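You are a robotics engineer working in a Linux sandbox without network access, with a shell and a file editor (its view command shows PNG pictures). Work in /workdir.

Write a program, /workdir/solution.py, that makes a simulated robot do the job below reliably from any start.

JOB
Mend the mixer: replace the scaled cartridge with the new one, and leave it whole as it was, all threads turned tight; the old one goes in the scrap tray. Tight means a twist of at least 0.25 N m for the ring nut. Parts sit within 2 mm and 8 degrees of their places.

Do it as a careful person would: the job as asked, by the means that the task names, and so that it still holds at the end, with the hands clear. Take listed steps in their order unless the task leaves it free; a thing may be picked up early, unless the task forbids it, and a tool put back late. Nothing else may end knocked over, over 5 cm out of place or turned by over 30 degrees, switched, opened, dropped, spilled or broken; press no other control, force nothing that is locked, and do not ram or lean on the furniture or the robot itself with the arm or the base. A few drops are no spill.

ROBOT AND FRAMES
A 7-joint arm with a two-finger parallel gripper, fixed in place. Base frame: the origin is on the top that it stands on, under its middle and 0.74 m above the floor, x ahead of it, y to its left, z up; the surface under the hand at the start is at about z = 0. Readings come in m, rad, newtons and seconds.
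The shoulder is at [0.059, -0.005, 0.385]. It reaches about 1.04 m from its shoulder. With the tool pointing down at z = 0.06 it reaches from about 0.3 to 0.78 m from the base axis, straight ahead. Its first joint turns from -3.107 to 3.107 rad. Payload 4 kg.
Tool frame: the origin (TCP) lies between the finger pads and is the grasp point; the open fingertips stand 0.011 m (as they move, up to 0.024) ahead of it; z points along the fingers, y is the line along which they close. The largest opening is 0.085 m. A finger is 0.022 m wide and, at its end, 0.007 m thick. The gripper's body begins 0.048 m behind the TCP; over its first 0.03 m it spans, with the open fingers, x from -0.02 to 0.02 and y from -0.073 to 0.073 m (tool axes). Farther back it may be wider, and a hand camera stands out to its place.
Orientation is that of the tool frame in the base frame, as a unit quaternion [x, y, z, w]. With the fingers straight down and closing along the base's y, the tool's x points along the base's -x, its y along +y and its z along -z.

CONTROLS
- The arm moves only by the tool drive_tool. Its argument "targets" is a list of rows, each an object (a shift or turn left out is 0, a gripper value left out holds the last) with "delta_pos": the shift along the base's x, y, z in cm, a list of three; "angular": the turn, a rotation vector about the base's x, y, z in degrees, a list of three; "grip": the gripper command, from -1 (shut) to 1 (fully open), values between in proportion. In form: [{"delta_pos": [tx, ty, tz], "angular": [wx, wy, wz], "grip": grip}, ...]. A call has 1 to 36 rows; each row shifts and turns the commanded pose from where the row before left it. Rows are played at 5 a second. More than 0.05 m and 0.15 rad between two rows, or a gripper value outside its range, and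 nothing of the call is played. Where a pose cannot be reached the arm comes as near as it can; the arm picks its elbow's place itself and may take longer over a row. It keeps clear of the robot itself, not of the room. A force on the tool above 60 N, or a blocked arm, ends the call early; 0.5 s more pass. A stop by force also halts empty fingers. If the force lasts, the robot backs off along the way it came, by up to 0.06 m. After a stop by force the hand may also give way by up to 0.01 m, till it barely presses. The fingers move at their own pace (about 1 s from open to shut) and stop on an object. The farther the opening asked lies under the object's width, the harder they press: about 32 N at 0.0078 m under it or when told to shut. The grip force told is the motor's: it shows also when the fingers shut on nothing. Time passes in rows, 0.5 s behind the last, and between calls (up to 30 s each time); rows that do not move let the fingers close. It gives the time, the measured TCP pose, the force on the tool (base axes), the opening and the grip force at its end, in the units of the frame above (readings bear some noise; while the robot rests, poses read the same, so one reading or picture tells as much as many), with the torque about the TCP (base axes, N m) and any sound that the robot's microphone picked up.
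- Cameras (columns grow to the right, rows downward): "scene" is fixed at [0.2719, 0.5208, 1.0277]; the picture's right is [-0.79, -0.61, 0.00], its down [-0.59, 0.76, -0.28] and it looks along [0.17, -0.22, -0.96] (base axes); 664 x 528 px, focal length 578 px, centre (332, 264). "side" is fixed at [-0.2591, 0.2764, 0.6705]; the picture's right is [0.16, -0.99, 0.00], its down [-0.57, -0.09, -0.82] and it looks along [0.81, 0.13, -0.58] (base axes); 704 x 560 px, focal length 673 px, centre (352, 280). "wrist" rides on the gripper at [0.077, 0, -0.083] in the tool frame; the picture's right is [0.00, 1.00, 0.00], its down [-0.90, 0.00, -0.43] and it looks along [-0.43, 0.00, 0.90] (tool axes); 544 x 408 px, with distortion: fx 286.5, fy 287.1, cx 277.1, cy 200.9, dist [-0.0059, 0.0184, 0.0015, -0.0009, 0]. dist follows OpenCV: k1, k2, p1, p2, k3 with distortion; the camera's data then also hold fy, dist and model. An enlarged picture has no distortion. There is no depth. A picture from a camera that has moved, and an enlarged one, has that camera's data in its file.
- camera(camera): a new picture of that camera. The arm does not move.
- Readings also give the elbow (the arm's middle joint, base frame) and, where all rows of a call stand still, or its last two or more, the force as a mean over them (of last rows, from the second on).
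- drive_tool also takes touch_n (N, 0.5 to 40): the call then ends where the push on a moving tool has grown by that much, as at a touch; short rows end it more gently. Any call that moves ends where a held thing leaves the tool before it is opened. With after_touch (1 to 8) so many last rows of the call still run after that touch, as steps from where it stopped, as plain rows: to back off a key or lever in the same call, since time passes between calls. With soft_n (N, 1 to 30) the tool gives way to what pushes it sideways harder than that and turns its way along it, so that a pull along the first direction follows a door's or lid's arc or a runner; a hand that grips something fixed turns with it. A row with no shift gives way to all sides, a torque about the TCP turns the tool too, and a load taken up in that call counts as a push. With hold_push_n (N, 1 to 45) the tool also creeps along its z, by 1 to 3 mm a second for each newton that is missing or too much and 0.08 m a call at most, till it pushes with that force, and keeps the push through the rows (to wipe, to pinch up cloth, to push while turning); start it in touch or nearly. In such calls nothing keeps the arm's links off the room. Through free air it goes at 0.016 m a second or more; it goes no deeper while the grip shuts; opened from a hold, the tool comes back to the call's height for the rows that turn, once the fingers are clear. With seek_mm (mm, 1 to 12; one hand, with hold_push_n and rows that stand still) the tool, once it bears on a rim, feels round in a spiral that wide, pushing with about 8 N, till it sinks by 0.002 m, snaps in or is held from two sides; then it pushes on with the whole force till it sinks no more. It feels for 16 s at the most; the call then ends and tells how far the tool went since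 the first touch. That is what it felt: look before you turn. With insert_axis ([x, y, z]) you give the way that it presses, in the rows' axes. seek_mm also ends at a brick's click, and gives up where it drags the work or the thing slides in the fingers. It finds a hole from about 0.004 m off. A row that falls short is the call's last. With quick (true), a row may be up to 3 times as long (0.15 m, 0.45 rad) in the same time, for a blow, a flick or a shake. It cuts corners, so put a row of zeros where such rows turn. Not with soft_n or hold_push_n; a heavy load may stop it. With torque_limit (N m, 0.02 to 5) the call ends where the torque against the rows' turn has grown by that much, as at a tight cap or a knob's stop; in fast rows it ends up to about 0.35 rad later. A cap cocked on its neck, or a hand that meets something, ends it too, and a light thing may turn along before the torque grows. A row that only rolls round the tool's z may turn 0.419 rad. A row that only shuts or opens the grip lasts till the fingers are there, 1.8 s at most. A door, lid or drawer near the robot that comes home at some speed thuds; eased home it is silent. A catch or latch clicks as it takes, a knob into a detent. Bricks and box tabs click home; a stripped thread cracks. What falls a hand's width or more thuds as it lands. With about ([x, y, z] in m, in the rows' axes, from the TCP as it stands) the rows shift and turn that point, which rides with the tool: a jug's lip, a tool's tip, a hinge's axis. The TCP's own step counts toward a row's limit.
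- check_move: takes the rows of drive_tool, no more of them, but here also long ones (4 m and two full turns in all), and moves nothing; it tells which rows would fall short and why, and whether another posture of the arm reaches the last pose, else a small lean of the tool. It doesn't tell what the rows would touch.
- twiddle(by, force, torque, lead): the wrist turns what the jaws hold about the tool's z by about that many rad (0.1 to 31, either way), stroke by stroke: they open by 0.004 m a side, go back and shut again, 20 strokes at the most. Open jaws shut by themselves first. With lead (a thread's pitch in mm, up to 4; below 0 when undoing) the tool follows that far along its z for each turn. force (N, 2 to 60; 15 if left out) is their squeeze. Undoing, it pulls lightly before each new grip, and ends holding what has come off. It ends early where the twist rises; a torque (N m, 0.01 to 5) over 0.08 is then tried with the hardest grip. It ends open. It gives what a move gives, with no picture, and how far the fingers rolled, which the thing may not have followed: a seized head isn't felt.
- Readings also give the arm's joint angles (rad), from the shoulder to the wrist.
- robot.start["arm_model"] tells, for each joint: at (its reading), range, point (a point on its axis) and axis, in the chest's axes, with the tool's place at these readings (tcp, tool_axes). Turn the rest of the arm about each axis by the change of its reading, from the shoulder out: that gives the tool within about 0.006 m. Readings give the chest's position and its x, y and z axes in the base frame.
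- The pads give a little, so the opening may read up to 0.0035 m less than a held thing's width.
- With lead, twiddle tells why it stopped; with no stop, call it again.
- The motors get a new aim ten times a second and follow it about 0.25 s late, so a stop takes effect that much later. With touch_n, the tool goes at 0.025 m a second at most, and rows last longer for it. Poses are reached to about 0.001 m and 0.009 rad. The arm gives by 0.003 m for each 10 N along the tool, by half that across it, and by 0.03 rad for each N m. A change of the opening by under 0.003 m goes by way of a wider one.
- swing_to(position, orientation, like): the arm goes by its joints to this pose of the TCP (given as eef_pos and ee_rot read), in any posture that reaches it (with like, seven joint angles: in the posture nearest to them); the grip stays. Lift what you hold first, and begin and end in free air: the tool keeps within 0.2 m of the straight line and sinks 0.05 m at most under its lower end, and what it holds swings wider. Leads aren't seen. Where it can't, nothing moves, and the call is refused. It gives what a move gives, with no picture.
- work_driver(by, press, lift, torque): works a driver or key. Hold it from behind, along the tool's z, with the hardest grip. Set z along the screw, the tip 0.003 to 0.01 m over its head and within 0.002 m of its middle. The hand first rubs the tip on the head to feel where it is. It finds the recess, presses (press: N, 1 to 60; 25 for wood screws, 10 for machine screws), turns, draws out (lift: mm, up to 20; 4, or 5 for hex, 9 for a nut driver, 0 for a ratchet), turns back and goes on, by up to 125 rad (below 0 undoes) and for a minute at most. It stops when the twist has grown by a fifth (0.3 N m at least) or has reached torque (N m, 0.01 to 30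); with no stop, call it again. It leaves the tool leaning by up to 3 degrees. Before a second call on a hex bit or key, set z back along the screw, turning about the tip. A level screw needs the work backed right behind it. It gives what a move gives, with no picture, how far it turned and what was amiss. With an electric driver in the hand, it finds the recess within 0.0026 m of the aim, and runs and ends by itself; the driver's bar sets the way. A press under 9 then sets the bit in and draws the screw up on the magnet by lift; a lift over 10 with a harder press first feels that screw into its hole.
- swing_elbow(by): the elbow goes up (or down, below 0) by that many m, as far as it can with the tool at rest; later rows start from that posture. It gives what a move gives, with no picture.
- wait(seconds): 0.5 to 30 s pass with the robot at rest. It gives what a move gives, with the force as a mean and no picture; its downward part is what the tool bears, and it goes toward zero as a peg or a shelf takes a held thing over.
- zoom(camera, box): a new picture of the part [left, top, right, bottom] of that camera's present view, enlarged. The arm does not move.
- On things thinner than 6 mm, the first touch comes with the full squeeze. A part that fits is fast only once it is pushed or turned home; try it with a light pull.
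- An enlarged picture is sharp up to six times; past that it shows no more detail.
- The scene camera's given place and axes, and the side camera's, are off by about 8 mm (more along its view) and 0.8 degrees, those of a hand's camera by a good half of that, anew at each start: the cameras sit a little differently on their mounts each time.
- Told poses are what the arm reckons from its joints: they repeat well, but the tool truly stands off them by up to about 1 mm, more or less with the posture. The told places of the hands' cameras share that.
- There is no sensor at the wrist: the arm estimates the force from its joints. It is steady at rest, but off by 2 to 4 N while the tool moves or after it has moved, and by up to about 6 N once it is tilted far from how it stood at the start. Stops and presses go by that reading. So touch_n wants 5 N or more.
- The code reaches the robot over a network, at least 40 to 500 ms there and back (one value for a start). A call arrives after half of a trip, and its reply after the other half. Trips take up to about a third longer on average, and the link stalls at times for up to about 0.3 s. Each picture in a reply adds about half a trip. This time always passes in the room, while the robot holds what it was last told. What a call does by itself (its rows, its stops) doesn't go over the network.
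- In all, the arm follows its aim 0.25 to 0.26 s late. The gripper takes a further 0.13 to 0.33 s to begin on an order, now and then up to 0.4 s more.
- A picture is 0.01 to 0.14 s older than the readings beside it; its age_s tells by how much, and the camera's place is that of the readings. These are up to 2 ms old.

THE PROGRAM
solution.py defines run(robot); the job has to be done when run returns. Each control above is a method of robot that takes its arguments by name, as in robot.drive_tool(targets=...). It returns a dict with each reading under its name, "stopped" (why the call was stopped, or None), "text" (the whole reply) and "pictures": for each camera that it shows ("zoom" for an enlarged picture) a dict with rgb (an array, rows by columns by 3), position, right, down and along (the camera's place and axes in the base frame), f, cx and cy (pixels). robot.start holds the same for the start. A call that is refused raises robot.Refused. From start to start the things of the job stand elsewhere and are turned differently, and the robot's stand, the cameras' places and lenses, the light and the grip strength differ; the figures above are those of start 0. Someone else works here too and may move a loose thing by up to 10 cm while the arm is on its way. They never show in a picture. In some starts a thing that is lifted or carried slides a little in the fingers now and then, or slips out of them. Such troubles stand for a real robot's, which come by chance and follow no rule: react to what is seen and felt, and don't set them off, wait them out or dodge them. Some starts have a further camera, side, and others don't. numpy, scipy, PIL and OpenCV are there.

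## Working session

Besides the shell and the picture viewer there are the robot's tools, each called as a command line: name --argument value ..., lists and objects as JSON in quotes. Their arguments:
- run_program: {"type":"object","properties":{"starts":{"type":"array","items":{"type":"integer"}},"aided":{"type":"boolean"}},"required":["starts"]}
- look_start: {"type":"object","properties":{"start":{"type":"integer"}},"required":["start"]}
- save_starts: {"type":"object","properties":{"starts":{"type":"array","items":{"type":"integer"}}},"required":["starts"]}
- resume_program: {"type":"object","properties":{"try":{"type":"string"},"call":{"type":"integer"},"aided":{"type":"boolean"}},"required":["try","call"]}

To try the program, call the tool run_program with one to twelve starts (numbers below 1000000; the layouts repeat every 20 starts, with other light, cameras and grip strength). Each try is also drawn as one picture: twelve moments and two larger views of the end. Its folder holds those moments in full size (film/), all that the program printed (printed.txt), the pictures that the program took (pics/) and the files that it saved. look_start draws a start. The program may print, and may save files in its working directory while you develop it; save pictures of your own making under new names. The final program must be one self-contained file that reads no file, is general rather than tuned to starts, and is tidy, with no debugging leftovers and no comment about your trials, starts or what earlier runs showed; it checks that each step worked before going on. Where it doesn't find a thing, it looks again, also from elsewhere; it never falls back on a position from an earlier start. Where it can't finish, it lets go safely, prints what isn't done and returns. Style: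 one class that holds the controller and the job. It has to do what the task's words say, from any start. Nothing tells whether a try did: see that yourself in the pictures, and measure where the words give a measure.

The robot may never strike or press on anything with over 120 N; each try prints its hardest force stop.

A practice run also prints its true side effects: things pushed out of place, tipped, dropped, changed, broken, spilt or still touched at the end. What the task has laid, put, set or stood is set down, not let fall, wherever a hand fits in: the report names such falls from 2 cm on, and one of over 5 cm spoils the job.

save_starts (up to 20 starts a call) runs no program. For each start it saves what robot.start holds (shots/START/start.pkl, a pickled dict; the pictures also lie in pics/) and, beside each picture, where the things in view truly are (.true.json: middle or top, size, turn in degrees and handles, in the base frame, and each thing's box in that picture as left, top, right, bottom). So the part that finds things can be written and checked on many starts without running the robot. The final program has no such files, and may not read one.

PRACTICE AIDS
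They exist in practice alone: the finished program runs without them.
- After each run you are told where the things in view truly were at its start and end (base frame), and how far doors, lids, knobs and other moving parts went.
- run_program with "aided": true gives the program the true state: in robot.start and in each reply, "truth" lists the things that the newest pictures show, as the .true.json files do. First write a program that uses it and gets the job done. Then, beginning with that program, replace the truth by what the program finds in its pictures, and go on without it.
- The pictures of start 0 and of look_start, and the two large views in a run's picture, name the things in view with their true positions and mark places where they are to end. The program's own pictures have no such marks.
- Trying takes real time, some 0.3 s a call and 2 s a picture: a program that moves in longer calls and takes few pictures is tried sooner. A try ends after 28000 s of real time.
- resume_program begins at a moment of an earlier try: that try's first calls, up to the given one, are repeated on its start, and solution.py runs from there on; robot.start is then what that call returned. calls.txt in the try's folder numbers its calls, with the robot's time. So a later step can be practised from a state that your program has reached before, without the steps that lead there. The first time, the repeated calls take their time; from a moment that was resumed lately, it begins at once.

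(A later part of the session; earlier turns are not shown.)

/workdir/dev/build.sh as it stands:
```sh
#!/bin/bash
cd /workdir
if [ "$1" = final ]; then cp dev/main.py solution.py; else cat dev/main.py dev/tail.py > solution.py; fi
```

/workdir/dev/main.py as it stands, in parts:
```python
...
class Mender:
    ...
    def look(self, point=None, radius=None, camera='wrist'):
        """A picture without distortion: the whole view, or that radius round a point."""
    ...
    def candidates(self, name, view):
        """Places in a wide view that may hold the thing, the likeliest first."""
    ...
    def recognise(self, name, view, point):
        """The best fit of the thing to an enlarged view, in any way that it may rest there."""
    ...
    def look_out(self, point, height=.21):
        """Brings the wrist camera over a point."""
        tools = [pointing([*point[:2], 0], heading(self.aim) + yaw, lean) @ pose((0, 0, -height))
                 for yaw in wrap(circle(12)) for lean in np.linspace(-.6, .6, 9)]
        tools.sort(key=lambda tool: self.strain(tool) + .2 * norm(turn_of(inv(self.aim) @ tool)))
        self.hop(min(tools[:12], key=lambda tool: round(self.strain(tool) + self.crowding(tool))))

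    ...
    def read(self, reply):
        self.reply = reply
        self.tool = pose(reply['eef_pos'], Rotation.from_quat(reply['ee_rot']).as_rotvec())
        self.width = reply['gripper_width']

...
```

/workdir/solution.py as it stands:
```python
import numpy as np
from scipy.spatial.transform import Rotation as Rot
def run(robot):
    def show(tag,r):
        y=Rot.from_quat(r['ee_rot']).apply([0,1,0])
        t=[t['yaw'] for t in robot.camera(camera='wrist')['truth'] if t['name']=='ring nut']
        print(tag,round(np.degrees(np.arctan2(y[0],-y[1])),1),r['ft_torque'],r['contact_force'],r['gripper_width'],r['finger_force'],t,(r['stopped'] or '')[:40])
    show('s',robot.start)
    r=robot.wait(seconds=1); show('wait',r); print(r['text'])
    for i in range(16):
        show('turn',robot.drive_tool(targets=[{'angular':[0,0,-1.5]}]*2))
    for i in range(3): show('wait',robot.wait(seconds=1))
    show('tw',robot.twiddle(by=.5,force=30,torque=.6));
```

```bash
cd /workdir; sed -n 420,900p dev/main.py; cat dev/tail.py
```

```text
            weight = heat[row, column]
            if name in self.at:
                weight *= np.exp(-norm(point[:2] - self.at[name][:2, 3]) / .2)
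            if name != 'mixer' and apply(inv(self.at['mixer']), point)[0] < -.12:
                weight *= .2
            found.append((weight, point))
        return [point for _, point in sorted(found, key=lambda entry: -entry[0])]

    def recognise(self, name, view, point):
        """The best fit of the thing to an enlarged view, in any way that it may rest there."""
        item = THINGS[name]
        shrink = min(1, 1 / (.0013 * self.scale(view, point)))
        creases = self.creases(view) * ~self.silhouette(view, view.hand, 3)
        field = np.dstack([creases.real, creases.imag]).astype(np.float32)
        field = cv2.resize(field, None, fx=shrink, fy=shrink, interpolation=cv2.INTER_AREA)
        field = cv2.GaussianBlur(field, (0, 0), 1)
        guesses = []
        for rest in item.rests:
            for yaw in item.yaws if abs(rest[2, 2]) > .9 else circle(36):
                frame = pose(turn=(0, 0, yaw)) @ rest
                frame[:2, 3] += point[:2] - apply(frame, item.centre)[:2]
                _, pixels, normals = self.outline(view, self.eye(view), item.shape, frame, (), .004)
                if len(pixels) < 10:
                    continue
                cells = (pixels * shrink).round().astype(int)
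                low, high = cells.min(0), cells.max(0)
                stencil = np.zeros((*(high - low + 1)[::-1], 2), np.float32)
                doubled = (normals @ [1, 1j]) ** 2 / len(cells)
                np.add.at(stencil, tuple((cells - low).T[::-1]), np.c_[doubled.real, doubled.imag])
                padded = cv2.copyMakeBorder(field, 15, 15, 15, 15, cv2.BORDER_CONSTANT)
                _, match, _, corner = cv2.minMaxLoc(cv2.matchTemplate(padded, stencil, cv2.TM_CCORR))
                centre = apply(frame, item.centre)
                pixel = self.pixels(view, centre) + (corner - low - 15) / shrink
                guesses.append((match, pose(self.ground(view, pixel, centre[2]) - centre) @ frame))
        guesses.sort(key=lambda entry: -entry[0])
        fits = [self.refit(name, view, guess, .003, .06) for _, guess in guesses[:4]]
        return max(fits, key=lambda fit: fit.score, default=SimpleNamespace(score=0))

    def refit(self, name, view, guess, shift, turn):
        """Fits a thing that rests near the guess; a coloured thing must also show its colour."""
        item = THINGS[name]
        covers = self.bodies(but=name) if name in ('mixer', 'tray') else ()
        fit = self.fit([view], item.shape, guess, (shift, shift, 0, 0, 0, turn), covers,
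                       step=max(.002, item.size / 25))
        if item.tint:
            area = self.silhouette(view, [(item.shape, fit.pose)])
            if self.tinted(view, item.tint)[area].sum() <= .1 * area.sum():
                fit.score = 0
        return fit

    def spot(self, name, camera):
        """The thing's pose if that camera shows it from where the arm now stands, else None."""
        item = THINGS[name]
        for point in self.candidates(name, self.look(camera=camera))[:4]:
            view = self.look(point, item.size + .04, camera)
            fit = self.recognise(name, view, point)
            if fit.score > item.sure:
                return fit.pose
        return None

    def look_out(self, point, height=.21):
        """Brings the wrist camera over a point."""
        tools = [pointing([*point[:2], 0], heading(self.aim) + yaw, lean) @ pose((0, 0, -height))
                 for yaw in wrap(circle(12)) for lean in np.linspace(-.6, .6, 9)]
        tools.sort(key=lambda tool: self.strain(tool) + .2 * norm(turn_of(inv(self.aim) @ tool)))
        self.hop(min(tools[:12], key=lambda tool: round(self.strain(tool) + self.crowding(tool))))

    def search(self, name):
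        """Finds a thing on the table: where it last was, else wherever a camera shows it."""
        places = [apply(self.at['mixer'], (x, y, 0)) for x in (.02, .25) for y in (.2, -.2, .4, -.4)]
        places = [p for p in places if .2 < norm(p[:2] - SHOULDER[:2]) < .85]
        if name in self.at:
            places.insert(0, apply(self.at[name], THINGS[name].centre))
        for _ in range(12):
            if not places:
                break
            self.look_out(places.pop(0))
            found = self.spot(name, 'wrist')
            if found is not None:
                self.at[name] = found
                return
            found = self.spot(name, 'scene')
            if found is not None:
                places.insert(0, found[:3, 3])
        raise Setback(f'the {THINGS[name].title} is not to be seen')

    def survey(self):
        """Finds the mixer, calibrates the wrist camera on it, and finds the loose things."""
        view = self.look(camera='scene')
        middle = azimuth(self.ground(view, view.centre, 0))
        for swing in (None, .6, 0, -.6):
            if swing is not None:
                way = middle + swing
                self.move(pointing((SHOULDER[0] + .5 * np.cos(way), .5 * np.sin(way), .38), way))
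            for camera in ('scene', 'wrist'):
                self.overviews.append(self.look(camera=camera))
                found = self.spot('mixer', camera)
                if found is not None and self.calibrate(found):
                    return
        raise Setback('the mixer is not to be seen')

    def calibrate(self, guess):
        """Measures the mixer and the wrist camera's true pose together, from several sides."""
        centre, way = guess[:3, 3], azimuth(guess[:3, 3])
        self.move(pointing(centre + (0, 0, .36), way + .8))
        self.overviews.append(self.look())
        views = [self.look(centre, .15)]
        whole = [*PLATE, *BODY, tube((.098, .16), .024), box((0, .089), (-.01, .01), (.152, .16))]
        fits = [self.fit(views, whole, turned(guess, flip), (.012, .012, .006, 0, 0, .03), step=.004)
                for flip in (0, np.pi)]
        best = max(fits, key=lambda fit: fit.score)
        if best.score < THINGS['mixer'].sure:
            return False
        mixer = raised(best.pose, -best.pose[2, 3])
        for yaw in (1.9, .65, -.65, -1.9):
            self.move(pointing(mixer[:3, 3] + (0, 0, .22), way + yaw))
            views.append(self.look(mixer[:3, 3], .115))
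        camera_play = np.array([.004, .004, .008, .007, .007, .007])
        for solids, narrowing, step in ((PLATE, 1, .004), (PLATE, .5, .004), (BOLTS, .3, .0015)):
            fit = self.fit(views, solids, mixer, np.array([.006, .006, 0, 0, 0, .02]) * narrowing,
                           [(whole[len(PLATE):], mixer)], None, camera_play * narrowing, step)
            mixer, self.trim = fit.pose, self.trim @ fit.trim
        if fit.score < .2:
            self.trim = np.eye(4)
            self.move(raised(self.aim, .15))
            return False
        self.at['mixer'] = mixer
        for name in ('lever', 'dome', 'nut', 'old'):
            self.at[name] = raised(mixer, THINGS[name].seat)
        return True

    def sight_mixer(self):
        """Measures the mixer afresh, as the arm's errors differ from posture to posture."""
        mixer = self.at['mixer']
        fit = self.fit([self.look(mixer[:3, 3], .1)], BOLTS, mixer, (.001, .001, 0, 0, 0, 0),
                       self.bodies(but='mixer') + [(BODY, mixer)], step=.0015)
        if fit.score > .2 and norm(fit.pose[:3, 3] - mixer[:3, 3]) < .003:
            self.at['mixer'] = fit.pose

    def on_mixer(self, name):
        return name in self.at and norm(self.at[name][:2, 3] - self.at['mixer'][:2, 3]) < .02

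    def inspect(self, name):
        """Looks whether a part is on the mixer; gives its pose in the mixer's frame, or None."""
        item, mixer = THINGS[name], self.at['mixer']
        if norm(self.aim[:2, 3] - mixer[:2, 3]) > .02 or self.aim[2, 2] > -.9:
            self.hop(min((pointing(mixer[:3, 3] + (0, 0, .2), yaw) @ pose() for yaw in
                          heading(mixer @ pointing((0, 0, 0), 0)) + circle(2)), key=self.strain))
        self.move(raised(self.aim, .2 - self.aim[2, 3]))
        self.sight_mixer()
        mixer = self.at['mixer']
        view = self.look(apply(mixer, (0, 0, .13)), .05)
        home = raised(mixer, item.seat)
        fit = self.fit([view], item.shape[-4:], home, (.0005, .0005, .003, .01, .01, .03))
        if fit.score < item.sure:
            fit = max((self.fit([view], item.shape[-4:], raised(home, up), (.002, .002, .005, .1, .1, .2))
                       for up in (0, .01, .02)), key=lambda fit: fit.score)
        if fit.score < item.sure:
            return None
        self.at[name] = fit.pose
        return inv(mixer) @ fit.pose

    # ------------------------------------------------------------ moving the arm

    def read(self, reply):
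        self.reply = reply
        self.tool = pose(reply['eef_pos'], Rotation.from_quat(reply['ee_rot']).as_rotvec())
        self.width = reply['gripper_width']

    def drive(self, rows, **options):
        """Plays rows; notices a part that has left the fingers."""
        self.read(self.robot.drive_tool(targets=rows, **options))
        stop = self.reply['stopped'] or ''
        if stop or 'out of reach' in self.reply['text']:
            self.aim = self.tool
        if self.held and ('left the tool' in stop or self.width < THINGS[self.held].width - .004):
            name, self.held = self.held, None
            self.at[name] = self.tool @ self.hold
            raise Setback(f'the {THINGS[name].title} slipped out')
        return stop

    def path(self, start, goal, step, turn):
        """Poses that swing round the base from start to goal without winding up the wrist."""
        ends = []
        for frame, roll in ((start, self.reply['joint angles'][6]), (goal, 0)):
            x, y, z = frame[:3, 3] - SHOULDER
            way = np.arctan2(y, x)
            way = ends[0][0] + wrap(way - ends[0][0]) if ends else way
            ends.append([way, np.hypot(x, y), z, way + roll + wrap(heading(frame) - way - roll)])
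        first, last = np.array(ends)
        upright = turned(start, -first[3])
        tilt = turn_of(turned(goal, -last[3]) @ inv(upright))
        length = np.hypot(max(first[1], last[1]) * (last - first)[0], norm((last - first)[1:3]))
        count = max(1, length / step, np.hypot(last[3] - first[3], norm(tilt)) / turn)
        poses = []
        for share in np.linspace(0, 1, int(np.ceil(count)) + 1):
            way, out, z, yaw = first + share * (last - first)
            frame = pose(turn=(0, 0, yaw)) @ pose(turn=share * tilt) @ upright
            frame[:3, 3] = SHOULDER + (out * np.cos(way), out * np.sin(way), z)
            poses.append(frame)
        return poses

    def move(self, goal, step=.04, turn=.14, opening=None, **limit):
        """Moves to the goal. With a touch or torque limit, tells False if that ended it early."""
        poses, sent, rows = self.path(self.aim, goal, step, turn)[1:], self.aim, []
        for frame in poses:
            shift = np.round(100 * (frame[:3, 3] - sent[:3, 3]), 2)
            angle = np.round(np.degrees(turn_of(frame @ inv(sent))), 1)
            place = sent[:3, 3] + shift / 100
            sent = pose(turn=np.radians(angle)) @ sent
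            sent[:3, 3] = place
            rows.append({'delta_pos': shift.tolist(), 'angular': angle.tolist()})
        if opening is not None:
            rows[0]['grip'] = 2 * opening / OPEN - 1
        self.aim = sent
        for i in range(0, len(rows), 36):
            stop = self.drive(rows[i:i + 36], **limit)
            if limit and 'asked' in stop:
                return False
            if stop or 'out of reach' in self.reply['text']:
                raise Setback(f"the arm did not get there ({stop or 'out of reach'})")
        return True

    def settle(self, goal, tolerance=.0005):
        """Nudges the tool, in free air, till it reads as the goal."""
        for _ in range(3):
            shift, angle = goal[:3, 3] - self.tool[:3, 3], turn_of(goal @ inv(self.tool))
            if norm(shift * (1, 1, .5)) < tolerance and norm(angle) < 16 * tolerance:
                break
            self.aim = pose(goal[:3, 3] - .7 * shift) @ pose(turn=-.7 * angle) @ pose(-goal[:3, 3]) @ goal
            self.move(goal)

    def hop(self, goal, opening=None):
        """Goes up, across and down to the goal, clear of everything known."""
        def level(frame):
            return raised(frame, height - frame[2, 3])

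        height = max(self.aim[2, 3], goal[2, 3])
        while height < .4 and any(self.clearance(tool, .08) < .02
                                  for tool in self.path(level(self.aim), level(goal), .03, .3)):
            height += .015
        if height > self.aim[2, 3] + .002:
            self.move(level(self.aim))
        self.move(level(goal), opening=opening)
        if height > goal[2, 3] + .002:
            self.move(goal)
        self.settle(goal, .0012)

    def set_fingers(self, opening):
        self.drive([{'grip': 2 * opening / OPEN - 1}])

    def release(self):
        name, self.held = self.held, None
        self.at[name] = self.tool @ self.hold
        self.set_fingers(min(OPEN, self.width + .022))

    # ------------------------------------------------------------ choosing grips and places

    @staticmethod
    def strain(tool):
        """How awkward a tool pose is for the arm; 10 and more is out of reach."""
        arm = tool[:3, 3] - HAND * tool[:3, 2] - SHOULDER
        span = norm(arm)
        if not .27 < span < .715:
            return 10 + 50 * abs(span - .5)
        way = np.arctan2(arm[1], arm[0])
        bend = np.arccos((FOREARM ** 2 + span ** 2 - UPPER_ARM ** 2) / (2 * FOREARM * span))
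        slope = np.arcsin(arm[2] / span) - bend
        forearm = [np.cos(slope) * np.cos(way), np.cos(slope) * np.sin(way), np.sin(slope)]
        roll = abs(wrap(heading(tool) - way))
        beyond = (roll > 2.4) + (tool[:3, 2] @ forearm < -.35)
        lean = np.arccos(min(1, -tool[2, 2]))
        return 10 * beyond + 3 * lean + .1 * roll ** 2 + 40 * max(0, abs(span - .5) - .19)

    def clearance(self, tool, floor=0, opening=None, but=None):
        """The least distance of the hand, with what it holds, from the things and from a floor."""
        points = edges(fingers(self.width if opening is None else opening) + WRIST, .015)[0]
        if self.held:
            points = np.vstack([points, apply(self.hold, THINGS[self.held].points)])
        points = apply(tool, points)
        bodies = self.bodies(but=self.held or but) + [(BEHIND, self.at['mixer']), (STAND, pose())]
        least = min(gap(solids, apply(inv(frame), points)).min() for solids, frame in bodies)
        return min(least, points[:, 2].min() - floor) if floor else least

    def crowding(self, tool, room=.02, **options):
        return 4 * max(0, 1 - self.clearance(tool, **options) / room)

    def bare(self, point):
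        """Whether one of the first wide views shows plain table round the point."""
        disc = point + [(r * np.cos(a), r * np.sin(a), 0) for r in (.02, .05) for a in circle(12)]
        beside = apply(self.at['mixer'], [(.08, y, 0) for y in (-.1, -.07, .07, .1)])
        for view in self.overviews:
            patch, table = (self.sample(view.rgb, self.pixels(view, p)[None], cv2.BORDER_CONSTANT)[0]
                            for p in (disc, beside))
            against = np.log((patch + 8) / (np.median(table, axis=0) + 8))
            if table.any() and np.abs(against).max() < .35 and np.ptp(against, axis=1).max() < .1:
                return True
        return False

    def free_place(self):
        """Where to stand the held part: on bare table, in easy reach, with room all round."""
        mixer = self.at['mixer']
        points = [apply(mixer, (x, y, 0)) for x in np.arange(0, .31, .025)
                  for y in np.arange(-.3, .31, .025)]
        others = np.vstack([apply(frame, THINGS[name].points)[:, :2]
                            for name, frame in self.at.items() if name != self.held])

        def cost(point):
            out = norm(point[:2] - SHOULDER[:2])
            room = norm(others - point[:2], axis=1).min()
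            return (60 * max(0, .1 - room) + 30 * max(0, abs(out - .52) - .12)
                    + 2 * norm(point - mixer[:3, 3]) + 2 * (not self.bare(point)))

        places = [pose(point, (0, 0, yaw)) for point in sorted(points, key=cost)[:6]
                  for yaw in np.arctan2(mixer[1, 0], mixer[0, 0]) + circle(8)]
        return min(places, key=lambda place: cost(place[:3, 3]) + self.strain(place @ inv(self.hold))
                   + self.crowding(place @ inv(self.hold), .05))

    def homes(self, name):
        """The poses in which a part may go onto the mixer, or the old cartridge into the tray."""
        if name == 'old':
            tray = self.at['tray'][:3, 3]
            way = azimuth(tray)
            towards = np.clip(norm(tray[:2] - SHOULDER[:2]) - .65, 0, .018)
            point = tray + (-towards * np.cos(way), -towards * np.sin(way), TRAY_FLOOR - tray[2])
            return [pose(point, (0, 0, yaw)) for yaw in circle(24)]
        home = raised(self.at['mixer'], NUT_LOOSE if name == 'nut' else THINGS[name].seat)
        return [turned(home, yaw) for yaw in (circle(12) if name in ('nut', 'dome') else [0])]

    def choose_grip(self, name, goals):
        """The tool's pose in the part's frame that suits both where it is and where it goes."""
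        item, source = THINGS[name], self.at[name]
        yaws = circle({'lever': 2, 'old': 4, 'new': 4}.get(name, 24))

        def effort(tool):
            return max(self.strain(tool), self.strain(raised(tool, max(0, .21 - tool[2, 3]))))

        def cost(grip):
            backwards = name == 'lever' and grip[0, 0] < 0
            there = min((effort(goal @ grip) for goal in goals), default=0)
            return effort(source @ grip) + there + 1.5 * backwards

        grips = [pointing((0, 0, item.grip + .008 * abs(lean)), yaw, lean)
                 for yaw in yaws for lean in np.linspace(-.7, .7, 21)]
        best = min(sorted(grips, key=cost)[:40], key=lambda grip: cost(grip) + self.crowding(
            source @ grip, opening=item.width + .025, but=name) * (not self.on_mixer(name)))
        return best if cost(best) < 10 else None

    # ------------------------------------------------------------ picking and placing

    def check_hold(self):
        """Measures how the part lies in the fingers, where it may have slid."""
        name, item = self.held, THINGS[self.held]
        view = self.look(apply(self.tool @ self.hold, (0, 0, item.centre[2])), .055)
        tool = view.hand[0][1]
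        twist = .08 * (name == 'lever')
        best = still = self.fit([view], item.shape, tool @ self.hold,
                                (.0005, .0004, .0005, .004, .006, twist / 6), pivot=tool)
        for down, pitch in ((0, 0), (.01, 0), (0, .15), (0, -.15), (.01, .15), (.01, -.15), (.02, 0)):
            guess = tool @ pose((0, 0, down), (0, pitch, 0)) @ self.hold
            fit = self.fit([view], item.shape, guess, (.004, .0004, .005, .005, .08, twist), pivot=tool)
            if fit.score > max(best.score, 1.08 * still.score):
                best = fit
            if best.score > 1.2 * item.sure:
                break
        if best.score > item.sure:
            self.hold = inv(tool) @ best.pose
        return best.score > item.sure

    def confirm(self, name):
        """Makes sure that a part on the table is still where it was, and measures it closely."""
        item = THINGS[name]
        view = self.look(apply(self.at[name], (0, 0, item.centre[2])), .055)
        fit = self.refit(name, view, self.at[name], .002, .05)
        if fit.score < item.sure:
            raise Setback(f'the {item.title} is no longer where it was')
        self.at[name] = fit.pose
        return view

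    def take_hold(self, name):
        self.set_fingers(0)
        if abs(self.width - THINGS[name].width) > .003:
            raise Setback(f'the fingers missed the {THINGS[name].title}')
        self.held, self.hold = name, inv(self.tool) @ self.at[name]
        self.hold[1, 3] -= apply(self.hold, (0, 0, THINGS[name].grip))[1]

    def pick(self, name, goals):
        """Finds a part, on the mixer or off it, grips it and lifts it clear."""
        item = THINGS[name]
        if not self.on_mixer(name) or self.inspect(name) is None:
            self.search(name)
            if name == 'new':
                self.at[name] = self.keyed(self.confirm(name), self.at[name])
        mounted = self.on_mixer(name)
        if mounted and name == 'nut':
            self.unscrew()
        else:
            grip = self.choose_grip(name, goals)
            if grip is None:
                raise Setback(f'the {item.title} is out of reach')
            over = max(.035, .19 - (self.at[name] @ grip)[2, 3]) if mounted else .035
            self.hop(raised(self.at[name] @ grip, over), item.width + .025)
            if not mounted:
                self.confirm(name)
            if not self.move(self.at[name] @ grip, .005, touch_n=10):
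                raise Setback(f'the fingers met something on their way to the {item.title}')
            self.settle(self.at[name] @ grip, .001)
            if not mounted:
                self.confirm(name)
            self.take_hold(name)
        foot = (self.tool @ self.hold)[2, 3]
        self.move(raised(self.aim, max(.03, .163 - foot if mounted and item.width > .02 else
                                       .115 - foot if mounted else 0)), .005)

    def lower(self, place, allowance=.004):
        """Sets the held part down on a place, by touch, and lets go of it there."""
        self.hop(raised(place, .045) @ inv(self.hold))
        self.check_hold()
        self.move(raised(place, .012) @ inv(self.hold), .005, touch_n=8)
        for _ in range(3):
            touched = not self.move(raised(place, -.008) @ inv(self.hold), .002, touch_n=6)
            if touched and (self.tool @ self.hold)[2, 3] < place[2, 3] + allowance:
                break
        else:
            raise Setback(f'the {THINGS[self.held].title} found no footing')
        name = self.held
        self.release()
        self.at[name] = place
        self.move(raised(self.aim, .05))

    def press_home(self, home):
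        """Guides the held part down to its home on the mixer; tells whether it got there."""
        item = THINGS[self.held]

        def short():
            return (self.tool @ self.hold)[2, 3] - home[2, 3] > .002

        entry = raised(home, item.entry - home[2, 3]) @ inv(self.hold)
        if not self.move(entry, .005, touch_n=10):
            return False
        self.settle(entry)
        for _ in range(2):
            self.move(raised(home, -.004) @ inv(self.hold), .003, touch_n=12)
            if not short():
                return True
        self.drive([{'delta_pos': [0, 0, 0]}] * 3, hold_push_n=12, seek_mm=3, insert_axis=[0, 0, -1])
        self.aim = self.tool
        return not short()

    def seat(self):
        """Puts the held part on the mixer and lets go only once it is home."""
        name = self.held
        for _ in range(3):
            def home():
                return min(self.homes(name), key=lambda goal: self.strain(goal @ inv(self.hold)))

            over = (.135 if name == 'new' else .185) - home()[2, 3]
            self.hop(raised(home(), over) @ inv(self.hold))
            self.check_hold()
            self.sight_mixer()
            goal = home()
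            self.move(raised(goal, over) @ inv(self.hold))
            if self.press_home(goal):
                self.release()
                return
            self.move(raised(self.aim, goal[2, 3] + over - (self.aim @ self.hold)[2, 3]), .005)
        raise Setback(f'the {THINGS[name].title} does not go home')

    # ------------------------------------------------------------ the ring nut

    def nut_grip(self, foot, side):
        """The tool's pose at the one or the other end of a half turn of the nut."""
        axis = self.at['mixer'][:3, 3]
        return pointing((*axis[:2], foot + THINGS['nut'].grip), azimuth(axis) + side * np.pi / 2)

    def reach_for_nut(self, foot, side):
        grip = self.nut_grip(foot, side)
        if self.aim[2, 3] > .16:
            self.hop(raised(grip, .07), .065)
            if not self.move(grip, .005, touch_n=10):
                raise Setback('the fingers met something on their way to the ring nut')


# ======================================================== development logging
import pickle, sys, time, traceback
np.set_printoptions(precision=4, suppress=True, linewidth=220)
_LOG = open('log.txt', 'w')
_TN = {'lever': 'tap lever', 'dome': 'dome cover', 'nut': 'ring nut', 'old': 'scaled cartridge', 'new': 'new cartridge', 'tray': 'mixer scrap'}
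def _log(*a): print(*a, file=_LOG, flush=True)
def _who(skip=2, n=3):
    f = sys._getframe(skip); out = []
    while f and len(out) < n:
        k = f.f_code.co_name
        if k not in ('drive', 'move', '<genexpr>', '<listcomp>', '<lambda>', 'call', 'look', 'fit', 'persist', 'run', 'refit'): out.append(k)
        f = f.f_back
    return '<'.join(out)
class _Tap:
    def __init__(s, robot): s.r = robot; s.start = robot.start; s.Refused = robot.Refused; s.calls = []; s.truth = {}
    def __getattr__(s, k):
        def call(**a):
            r = getattr(s.r, k)(**a); q = dict(r)
            if r.get('pictures'): q['pictures'] = {n: {**p, 'rgb': cv2.imencode('.png', p['rgb'])[1]} for n, p in r['pictures'].items()}
            s.calls.append((k, a, q)); n = len(s.calls)
            for t in r.get('truth') or []: s.truth[t['name']] = t
            if 'eef_pos' in r:
                known = ('t:', 'eef_pos', 'ee_rot', 'contact_force', 'ft_torque', 'gripper_width', 'finger_force', 'joint angles', 'elbow', 'chest', 'joints allow', 'mean force', 'stopped in')
                extra = [l for l in r['text'].split('\n') if not l.startswith(known)]
                T = Rotation.from_quat(r['ee_rot']).as_matrix(); st = r['stopped'] or ''
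                _log(f"{n} {_who()} t={r['t']:.1f} p={np.array(r['eef_pos'])} psi={np.degrees(heading(T)):.1f} lean={np.degrees(np.arcsin(T[2,0])):.1f} F={r['contact_force']} Tz={r['ft_torque'][2]} w={r['gripper_width']} q={np.round(r['joint angles'],2)} {st[:110]} {extra or ''}")
            return r
        return call
class _Dev(Mender):
    def look(s, *a, **k):
        v = super().look(*a, **k); v.n = len(s.robot.calls); _log(v.n, 'LOOK', _who(), k or a[2:] or '', 'f', round(v.f)); return v
    def fit(s, views, solids, guess, play, covers=(), pivot=None, camera_play=(0,) * 6, step=.002):
        t = time.process_time(); f = super().fit(views, solids, guess, play, covers, pivot, camera_play, step)
        name = [n for n, i in THINGS.items() if any(x is solids[-1] for x in i.shape)]
        d = inv(guess) @ f.pose; txt = ''
        if name == ['old', 'new']: name = ['old'] if s.held == 'old' or s.on_mixer('old') or sys._getframe(1).f_locals.get('name') == 'old' else ['new']
        tr = s.robot.truth.get(_TN.get(name[0])) if name else None
        if tr and 'centre' in tr:
            c = apply(f.pose, (.0333 * (name[0] == 'lever'), 0, THINGS[name[0]].centre[2] - .002 * (name[0] in ('old', 'new'))))
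            txt = f"err={((c - tr['centre']) * 1000).round(1)} yaw={np.degrees(wrap(np.arctan2(f.pose[1,0], f.pose[0,0]) - np.radians(tr['yaw'] - 90))):.0f} tilt={np.degrees(np.arccos(min(1,f.pose[2,2]))):.1f}/{tr['tilt']}"
        _log(f"   FIT {views[0].n} {_who()} {name} score={f.score:.3f} at={f.pose[:3,3]} d={(d[:3,3]*1000).round(1)} {np.degrees(turn_of(d)).round(1)} {txt} cpu={time.process_time()-t:.2f}",
             *(['trim', (s.trim @ f.trim)[:3, 3] * 1000, np.degrees(turn_of(s.trim @ f.trim))] if any(camera_play) else []))
        s.fits.append(dict(views=[v.n for v in views], who=_who(), name=name, score=f.score, pose=f.pose, eyes=[s.eye(v) @ f.trim for v in views], hand=[v.hand for v in views], solids=solids, covers=list(covers), step=step))
        return f
    def persist(s, step, *a):
        def logged(*a):
            _log('STEP', step.__name__, *a)
            try: return step(*a)
            except Setback as e: _log('SETBACK', e); raise
        return super().persist(logged, *a)
def run(robot):
    tap = _Tap(robot); m = _Dev(tap); m.fits = []
    try: m.run()
    except Exception:
        traceback.print_exc(file=_LOG); print('CRASH', traceback.format_exc()[-400:])
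    _LOG.flush()
    pickle.dump(dict(start=robot.start, calls=tap.calls, fits=m.fits), open('rec.pkl', 'wb'))
```

```bash
cd /workdir; sed -n 868,1040p dev/main.py
```

```text
    def seat(self):
        """Puts the held part on the mixer and lets go only once it is home."""
        name = self.held
        for _ in range(3):
            def home():
                return min(self.homes(name), key=lambda goal: self.strain(goal @ inv(self.hold)))

            over = (.135 if name == 'new' else .185) - home()[2, 3]
            self.hop(raised(home(), over) @ inv(self.hold))
            self.check_hold()
            self.sight_mixer()
            goal = home()
            self.move(raised(goal, over) @ inv(self.hold))
            if self.press_home(goal):
                self.release()
                return
            self.move(raised(self.aim, goal[2, 3] + over - (self.aim @ self.hold)[2, 3]), .005)
        raise Setback(f'the {THINGS[name].title} does not go home')

    # ------------------------------------------------------------ the ring nut

    def nut_grip(self, foot, side):
        """The tool's pose at the one or the other end of a half turn of the nut."""
        axis = self.at['mixer'][:3, 3]
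        return pointing((*axis[:2], foot + THINGS['nut'].grip), azimuth(axis) + side * np.pi / 2)

    def reach_for_nut(self, foot, side):
        grip = self.nut_grip(foot, side)
        if self.aim[2, 3] > .16:
            self.hop(raised(grip, .07), .065)
            if not self.move(grip, .005, touch_n=10):
                raise Setback('the fingers met something on their way to the ring nut')
        else:
            self.set_fingers(.06)
            self.move(grip, turn=.4)
        self.settle(grip, .0007)
        self.at['nut'] = raised(self.at['mixer'], foot)
        self.take_hold('nut')

    def unscrew(self):
        """Turns the nut by half turns till a light pull lifts it off its thread."""
        foot = min(self.at['nut'][2, 3], NUT_LOOSE)
        for _ in range(12):
            self.reach_for_nut(foot, -1)
            foot = min(foot + NUT_PITCH / 2, NUT_LOOSE + .001)
            self.move(self.nut_grip(foot, 1), turn=.2)
            if foot > NUT_LOOSE - .001:
                before = self.tool[2, 3]
                self.move(self.nut_grip(foot + .004, 1), .002)
                if self.tool[2, 3] - before > .0025:
                    return
                self.move(self.nut_grip(foot, 1))
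            self.held = None
        raise Setback('the ring nut does not come off')

    def twist_holds(self):
        """Turns the nut on in small steps; tells whether it resists as a tight one does.

        The pads ride over the nut's flutes, so single readings say little.
        """
        twists = []
        while len(twists) < 12:
            self.move(turned(self.aim, -.05), turn=.025)
            twists.append(self.reply['ft_torque'][2])
            if len(twists) >= 3 and np.mean(twists[-3:]) > .55:
                return True
            if len(twists) >= 4 and np.mean(twists) < .1:
                return False
        return np.mean(twists) > .25

    def tighten(self):
        foot = NUT_LOOSE
        for stroke in range(12):
            self.reach_for_nut(foot, 1)
            foot = max(foot - NUT_PITCH / 2, THINGS['nut'].seat)
            tight = stroke > 6 and self.twist_holds()
            end = self.nut_grip(foot, -1)
            while not tight and wrap(heading(self.aim) - heading(end) - 1.5) > -1.45:
                tight = not self.move(end, turn=.2, torque_limit=.4) and self.twist_holds()
            if tight:
                self.release()
                return
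            self.held = None
        raise Setback('the ring nut does not come tight')

    # ------------------------------------------------------------ the job

    def find_loose(self):
        for name in ('tray', 'new'):
            found = self.spot(name, 'scene')
            if found is None:
                self.search(name)
            else:
                self.at[name] = found

    def take_off(self, name):
        self.pick(name, [])
        self.lower(self.free_place())

    def scrap(self):
        self.pick('old', self.homes('old'))

        def place():
            return min(self.homes('old'), key=lambda goal: self.strain(goal @ inv(self.hold)))

        for _ in range(4):
            before = self.at['tray'][:2, 3]
            self.hop(raised(place(), .07) @ inv(self.hold))
            found = self.spot('tray', 'wrist')
            if found is None:
                self.search('tray')
            else:
                self.at['tray'] = found
            if norm(self.at['tray'][:2, 3] - before) < .01:
                break
        self.lower(place())
        self.confirm('old')

    def put_on(self, name):
        item = THINGS[name]
        self.pick(name, self.homes(name))
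        self.seat()
        if name == 'nut':
            self.tighten()
        sits = self.inspect(name)
        if sits is None or abs(sits[2, 3] - item.seat) > .0017 or sits[2, 2] < np.cos(.08):
            raise Setback(f'the {item.title} does not sit right')

    def let_go(self):
        """Frees the hand: a held part is set down, and the open fingers go up."""
        if self.held:
            foot = (self.tool @ self.hold)[2, 3]
            if norm(self.tool[:2, 3] - self.at['mixer'][:2, 3]) < .04 and foot < .165:
                self.move(raised(self.aim, .165 - foot), .005)
            self.lower(self.free_place())
        self.set_fingers(max(self.width, .07))
        self.move(raised(self.aim, max(0, .2 - self.aim[2, 3])), .02)

    def persist(self, step, *arguments):
        """Does a step, beginning it again from a fresh look after each setback."""
        for left in range(5, -1, -1):
            try:
                if left < 5:
                    self.let_go()
                return step(*arguments)
            except Setback as setback:
                if not left:
                    raise
                print(f'Trying again: {setback}.')

    def run(self):
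        steps = [('finding the mixer', self.survey), ('finding the loose things', self.find_loose)]
        steps += [(f'taking off the {THINGS[name].title}', self.take_off, name)
                  for name in ('lever', 'dome', 'nut')]
        steps += [('scrapping the scaled cartridge', self.scrap)]
        steps += [(f'fitting the {THINGS[name].title}', self.put_on, name)
                  for name in ('new', 'nut', 'dome', 'lever')]
        try:
            while steps:
                self.persist(*steps[0][1:])
                steps.pop(0)
            print('The mixer is mended.')
        except (Setback, self.robot.Refused) as trouble:
            print(f"Stopped, as {trouble}. Not done: {', '.join(step[0] for step in steps)}.")
        self.persist(self.let_go)


def run(robot):
    Mender(robot).run()
```

View /workdir/start0/pics/000_scene.png

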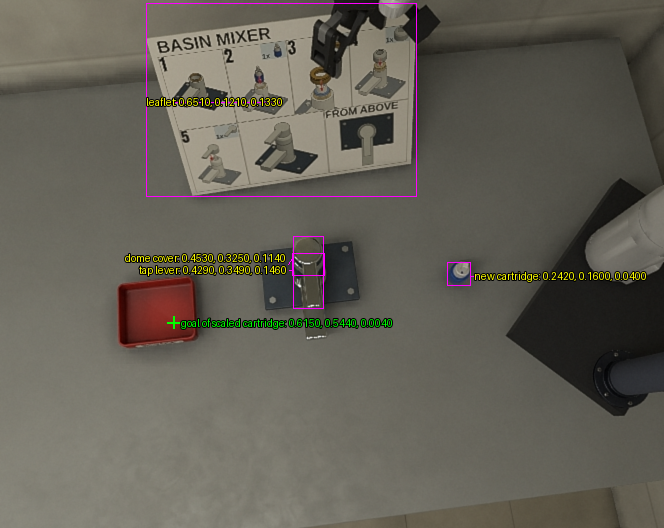

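```bash
cd /workdir; python - <<'E'
s=open('dev/main.py').read()
old=s[s.index("        for point in self.candidates(name, self.look(camera=camera))[:4]:"):s.index("    def look_out(")]
new='''        best = SimpleNamespace(pose=None, score=item.sure * (.7 if camera == 'scene' else 1))
        for point in self.candidates(name, self.look(camera=camera))[:4]:
            fit = self.recognise(name, self.look(point, item.size + .04, camera), point)
            best = max(best, fit, key=lambda fit: fit.score)
            if best.score > 1.5 * item.sure + .04:
                break
        return best.pose

'''
s=s.replace(old,new)
open('dev/main.py','w').write(s)
E
dev/build.sh dev; python -c "import ast;ast.parse(open('solution.py').read())"
```

```text
(no output)
```

run_program --starts '[1]' --aided true

```text
start 1: the program ran to its end; ended at 542 s after 284 calls; force stops 0; side effects: none; picture: runs/015_start1/film.png
truly, at the start (base frame, m): new cartridge middle [0.3, 0.04, 0.04], turned -171.0 degrees; tap lever middle [0.45, -0.007, 0.146], turned 180.0 degrees; dome cover middle [0.45, -0.04, 0.114], turned 180.0 degrees; mixer scrap top [0.72, 0.0, 0.004], turned 180.0 degrees
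truly, at the end (base frame, m): new cartridge middle [0.45, -0.04, 0.114], turned 180.0 degrees; tap lever middle [0.45, -0.007, 0.146], turned 179.0 degrees; dome cover middle [0.45, -0.04, 0.114], turned 150.0 degrees; scaled cartridge middle [0.711, 0.0, 0.044], turned -180.0 degrees; mixer scrap top [0.72, 0.0, 0.004], turned 180.0 degrees; leaflet middle [0.36, -0.293, 0.133], turned 169.0 degrees; scrap tray middle [0.72, 0.0, 0.018], turned 180.0 degrees
The mixer is mended.
```

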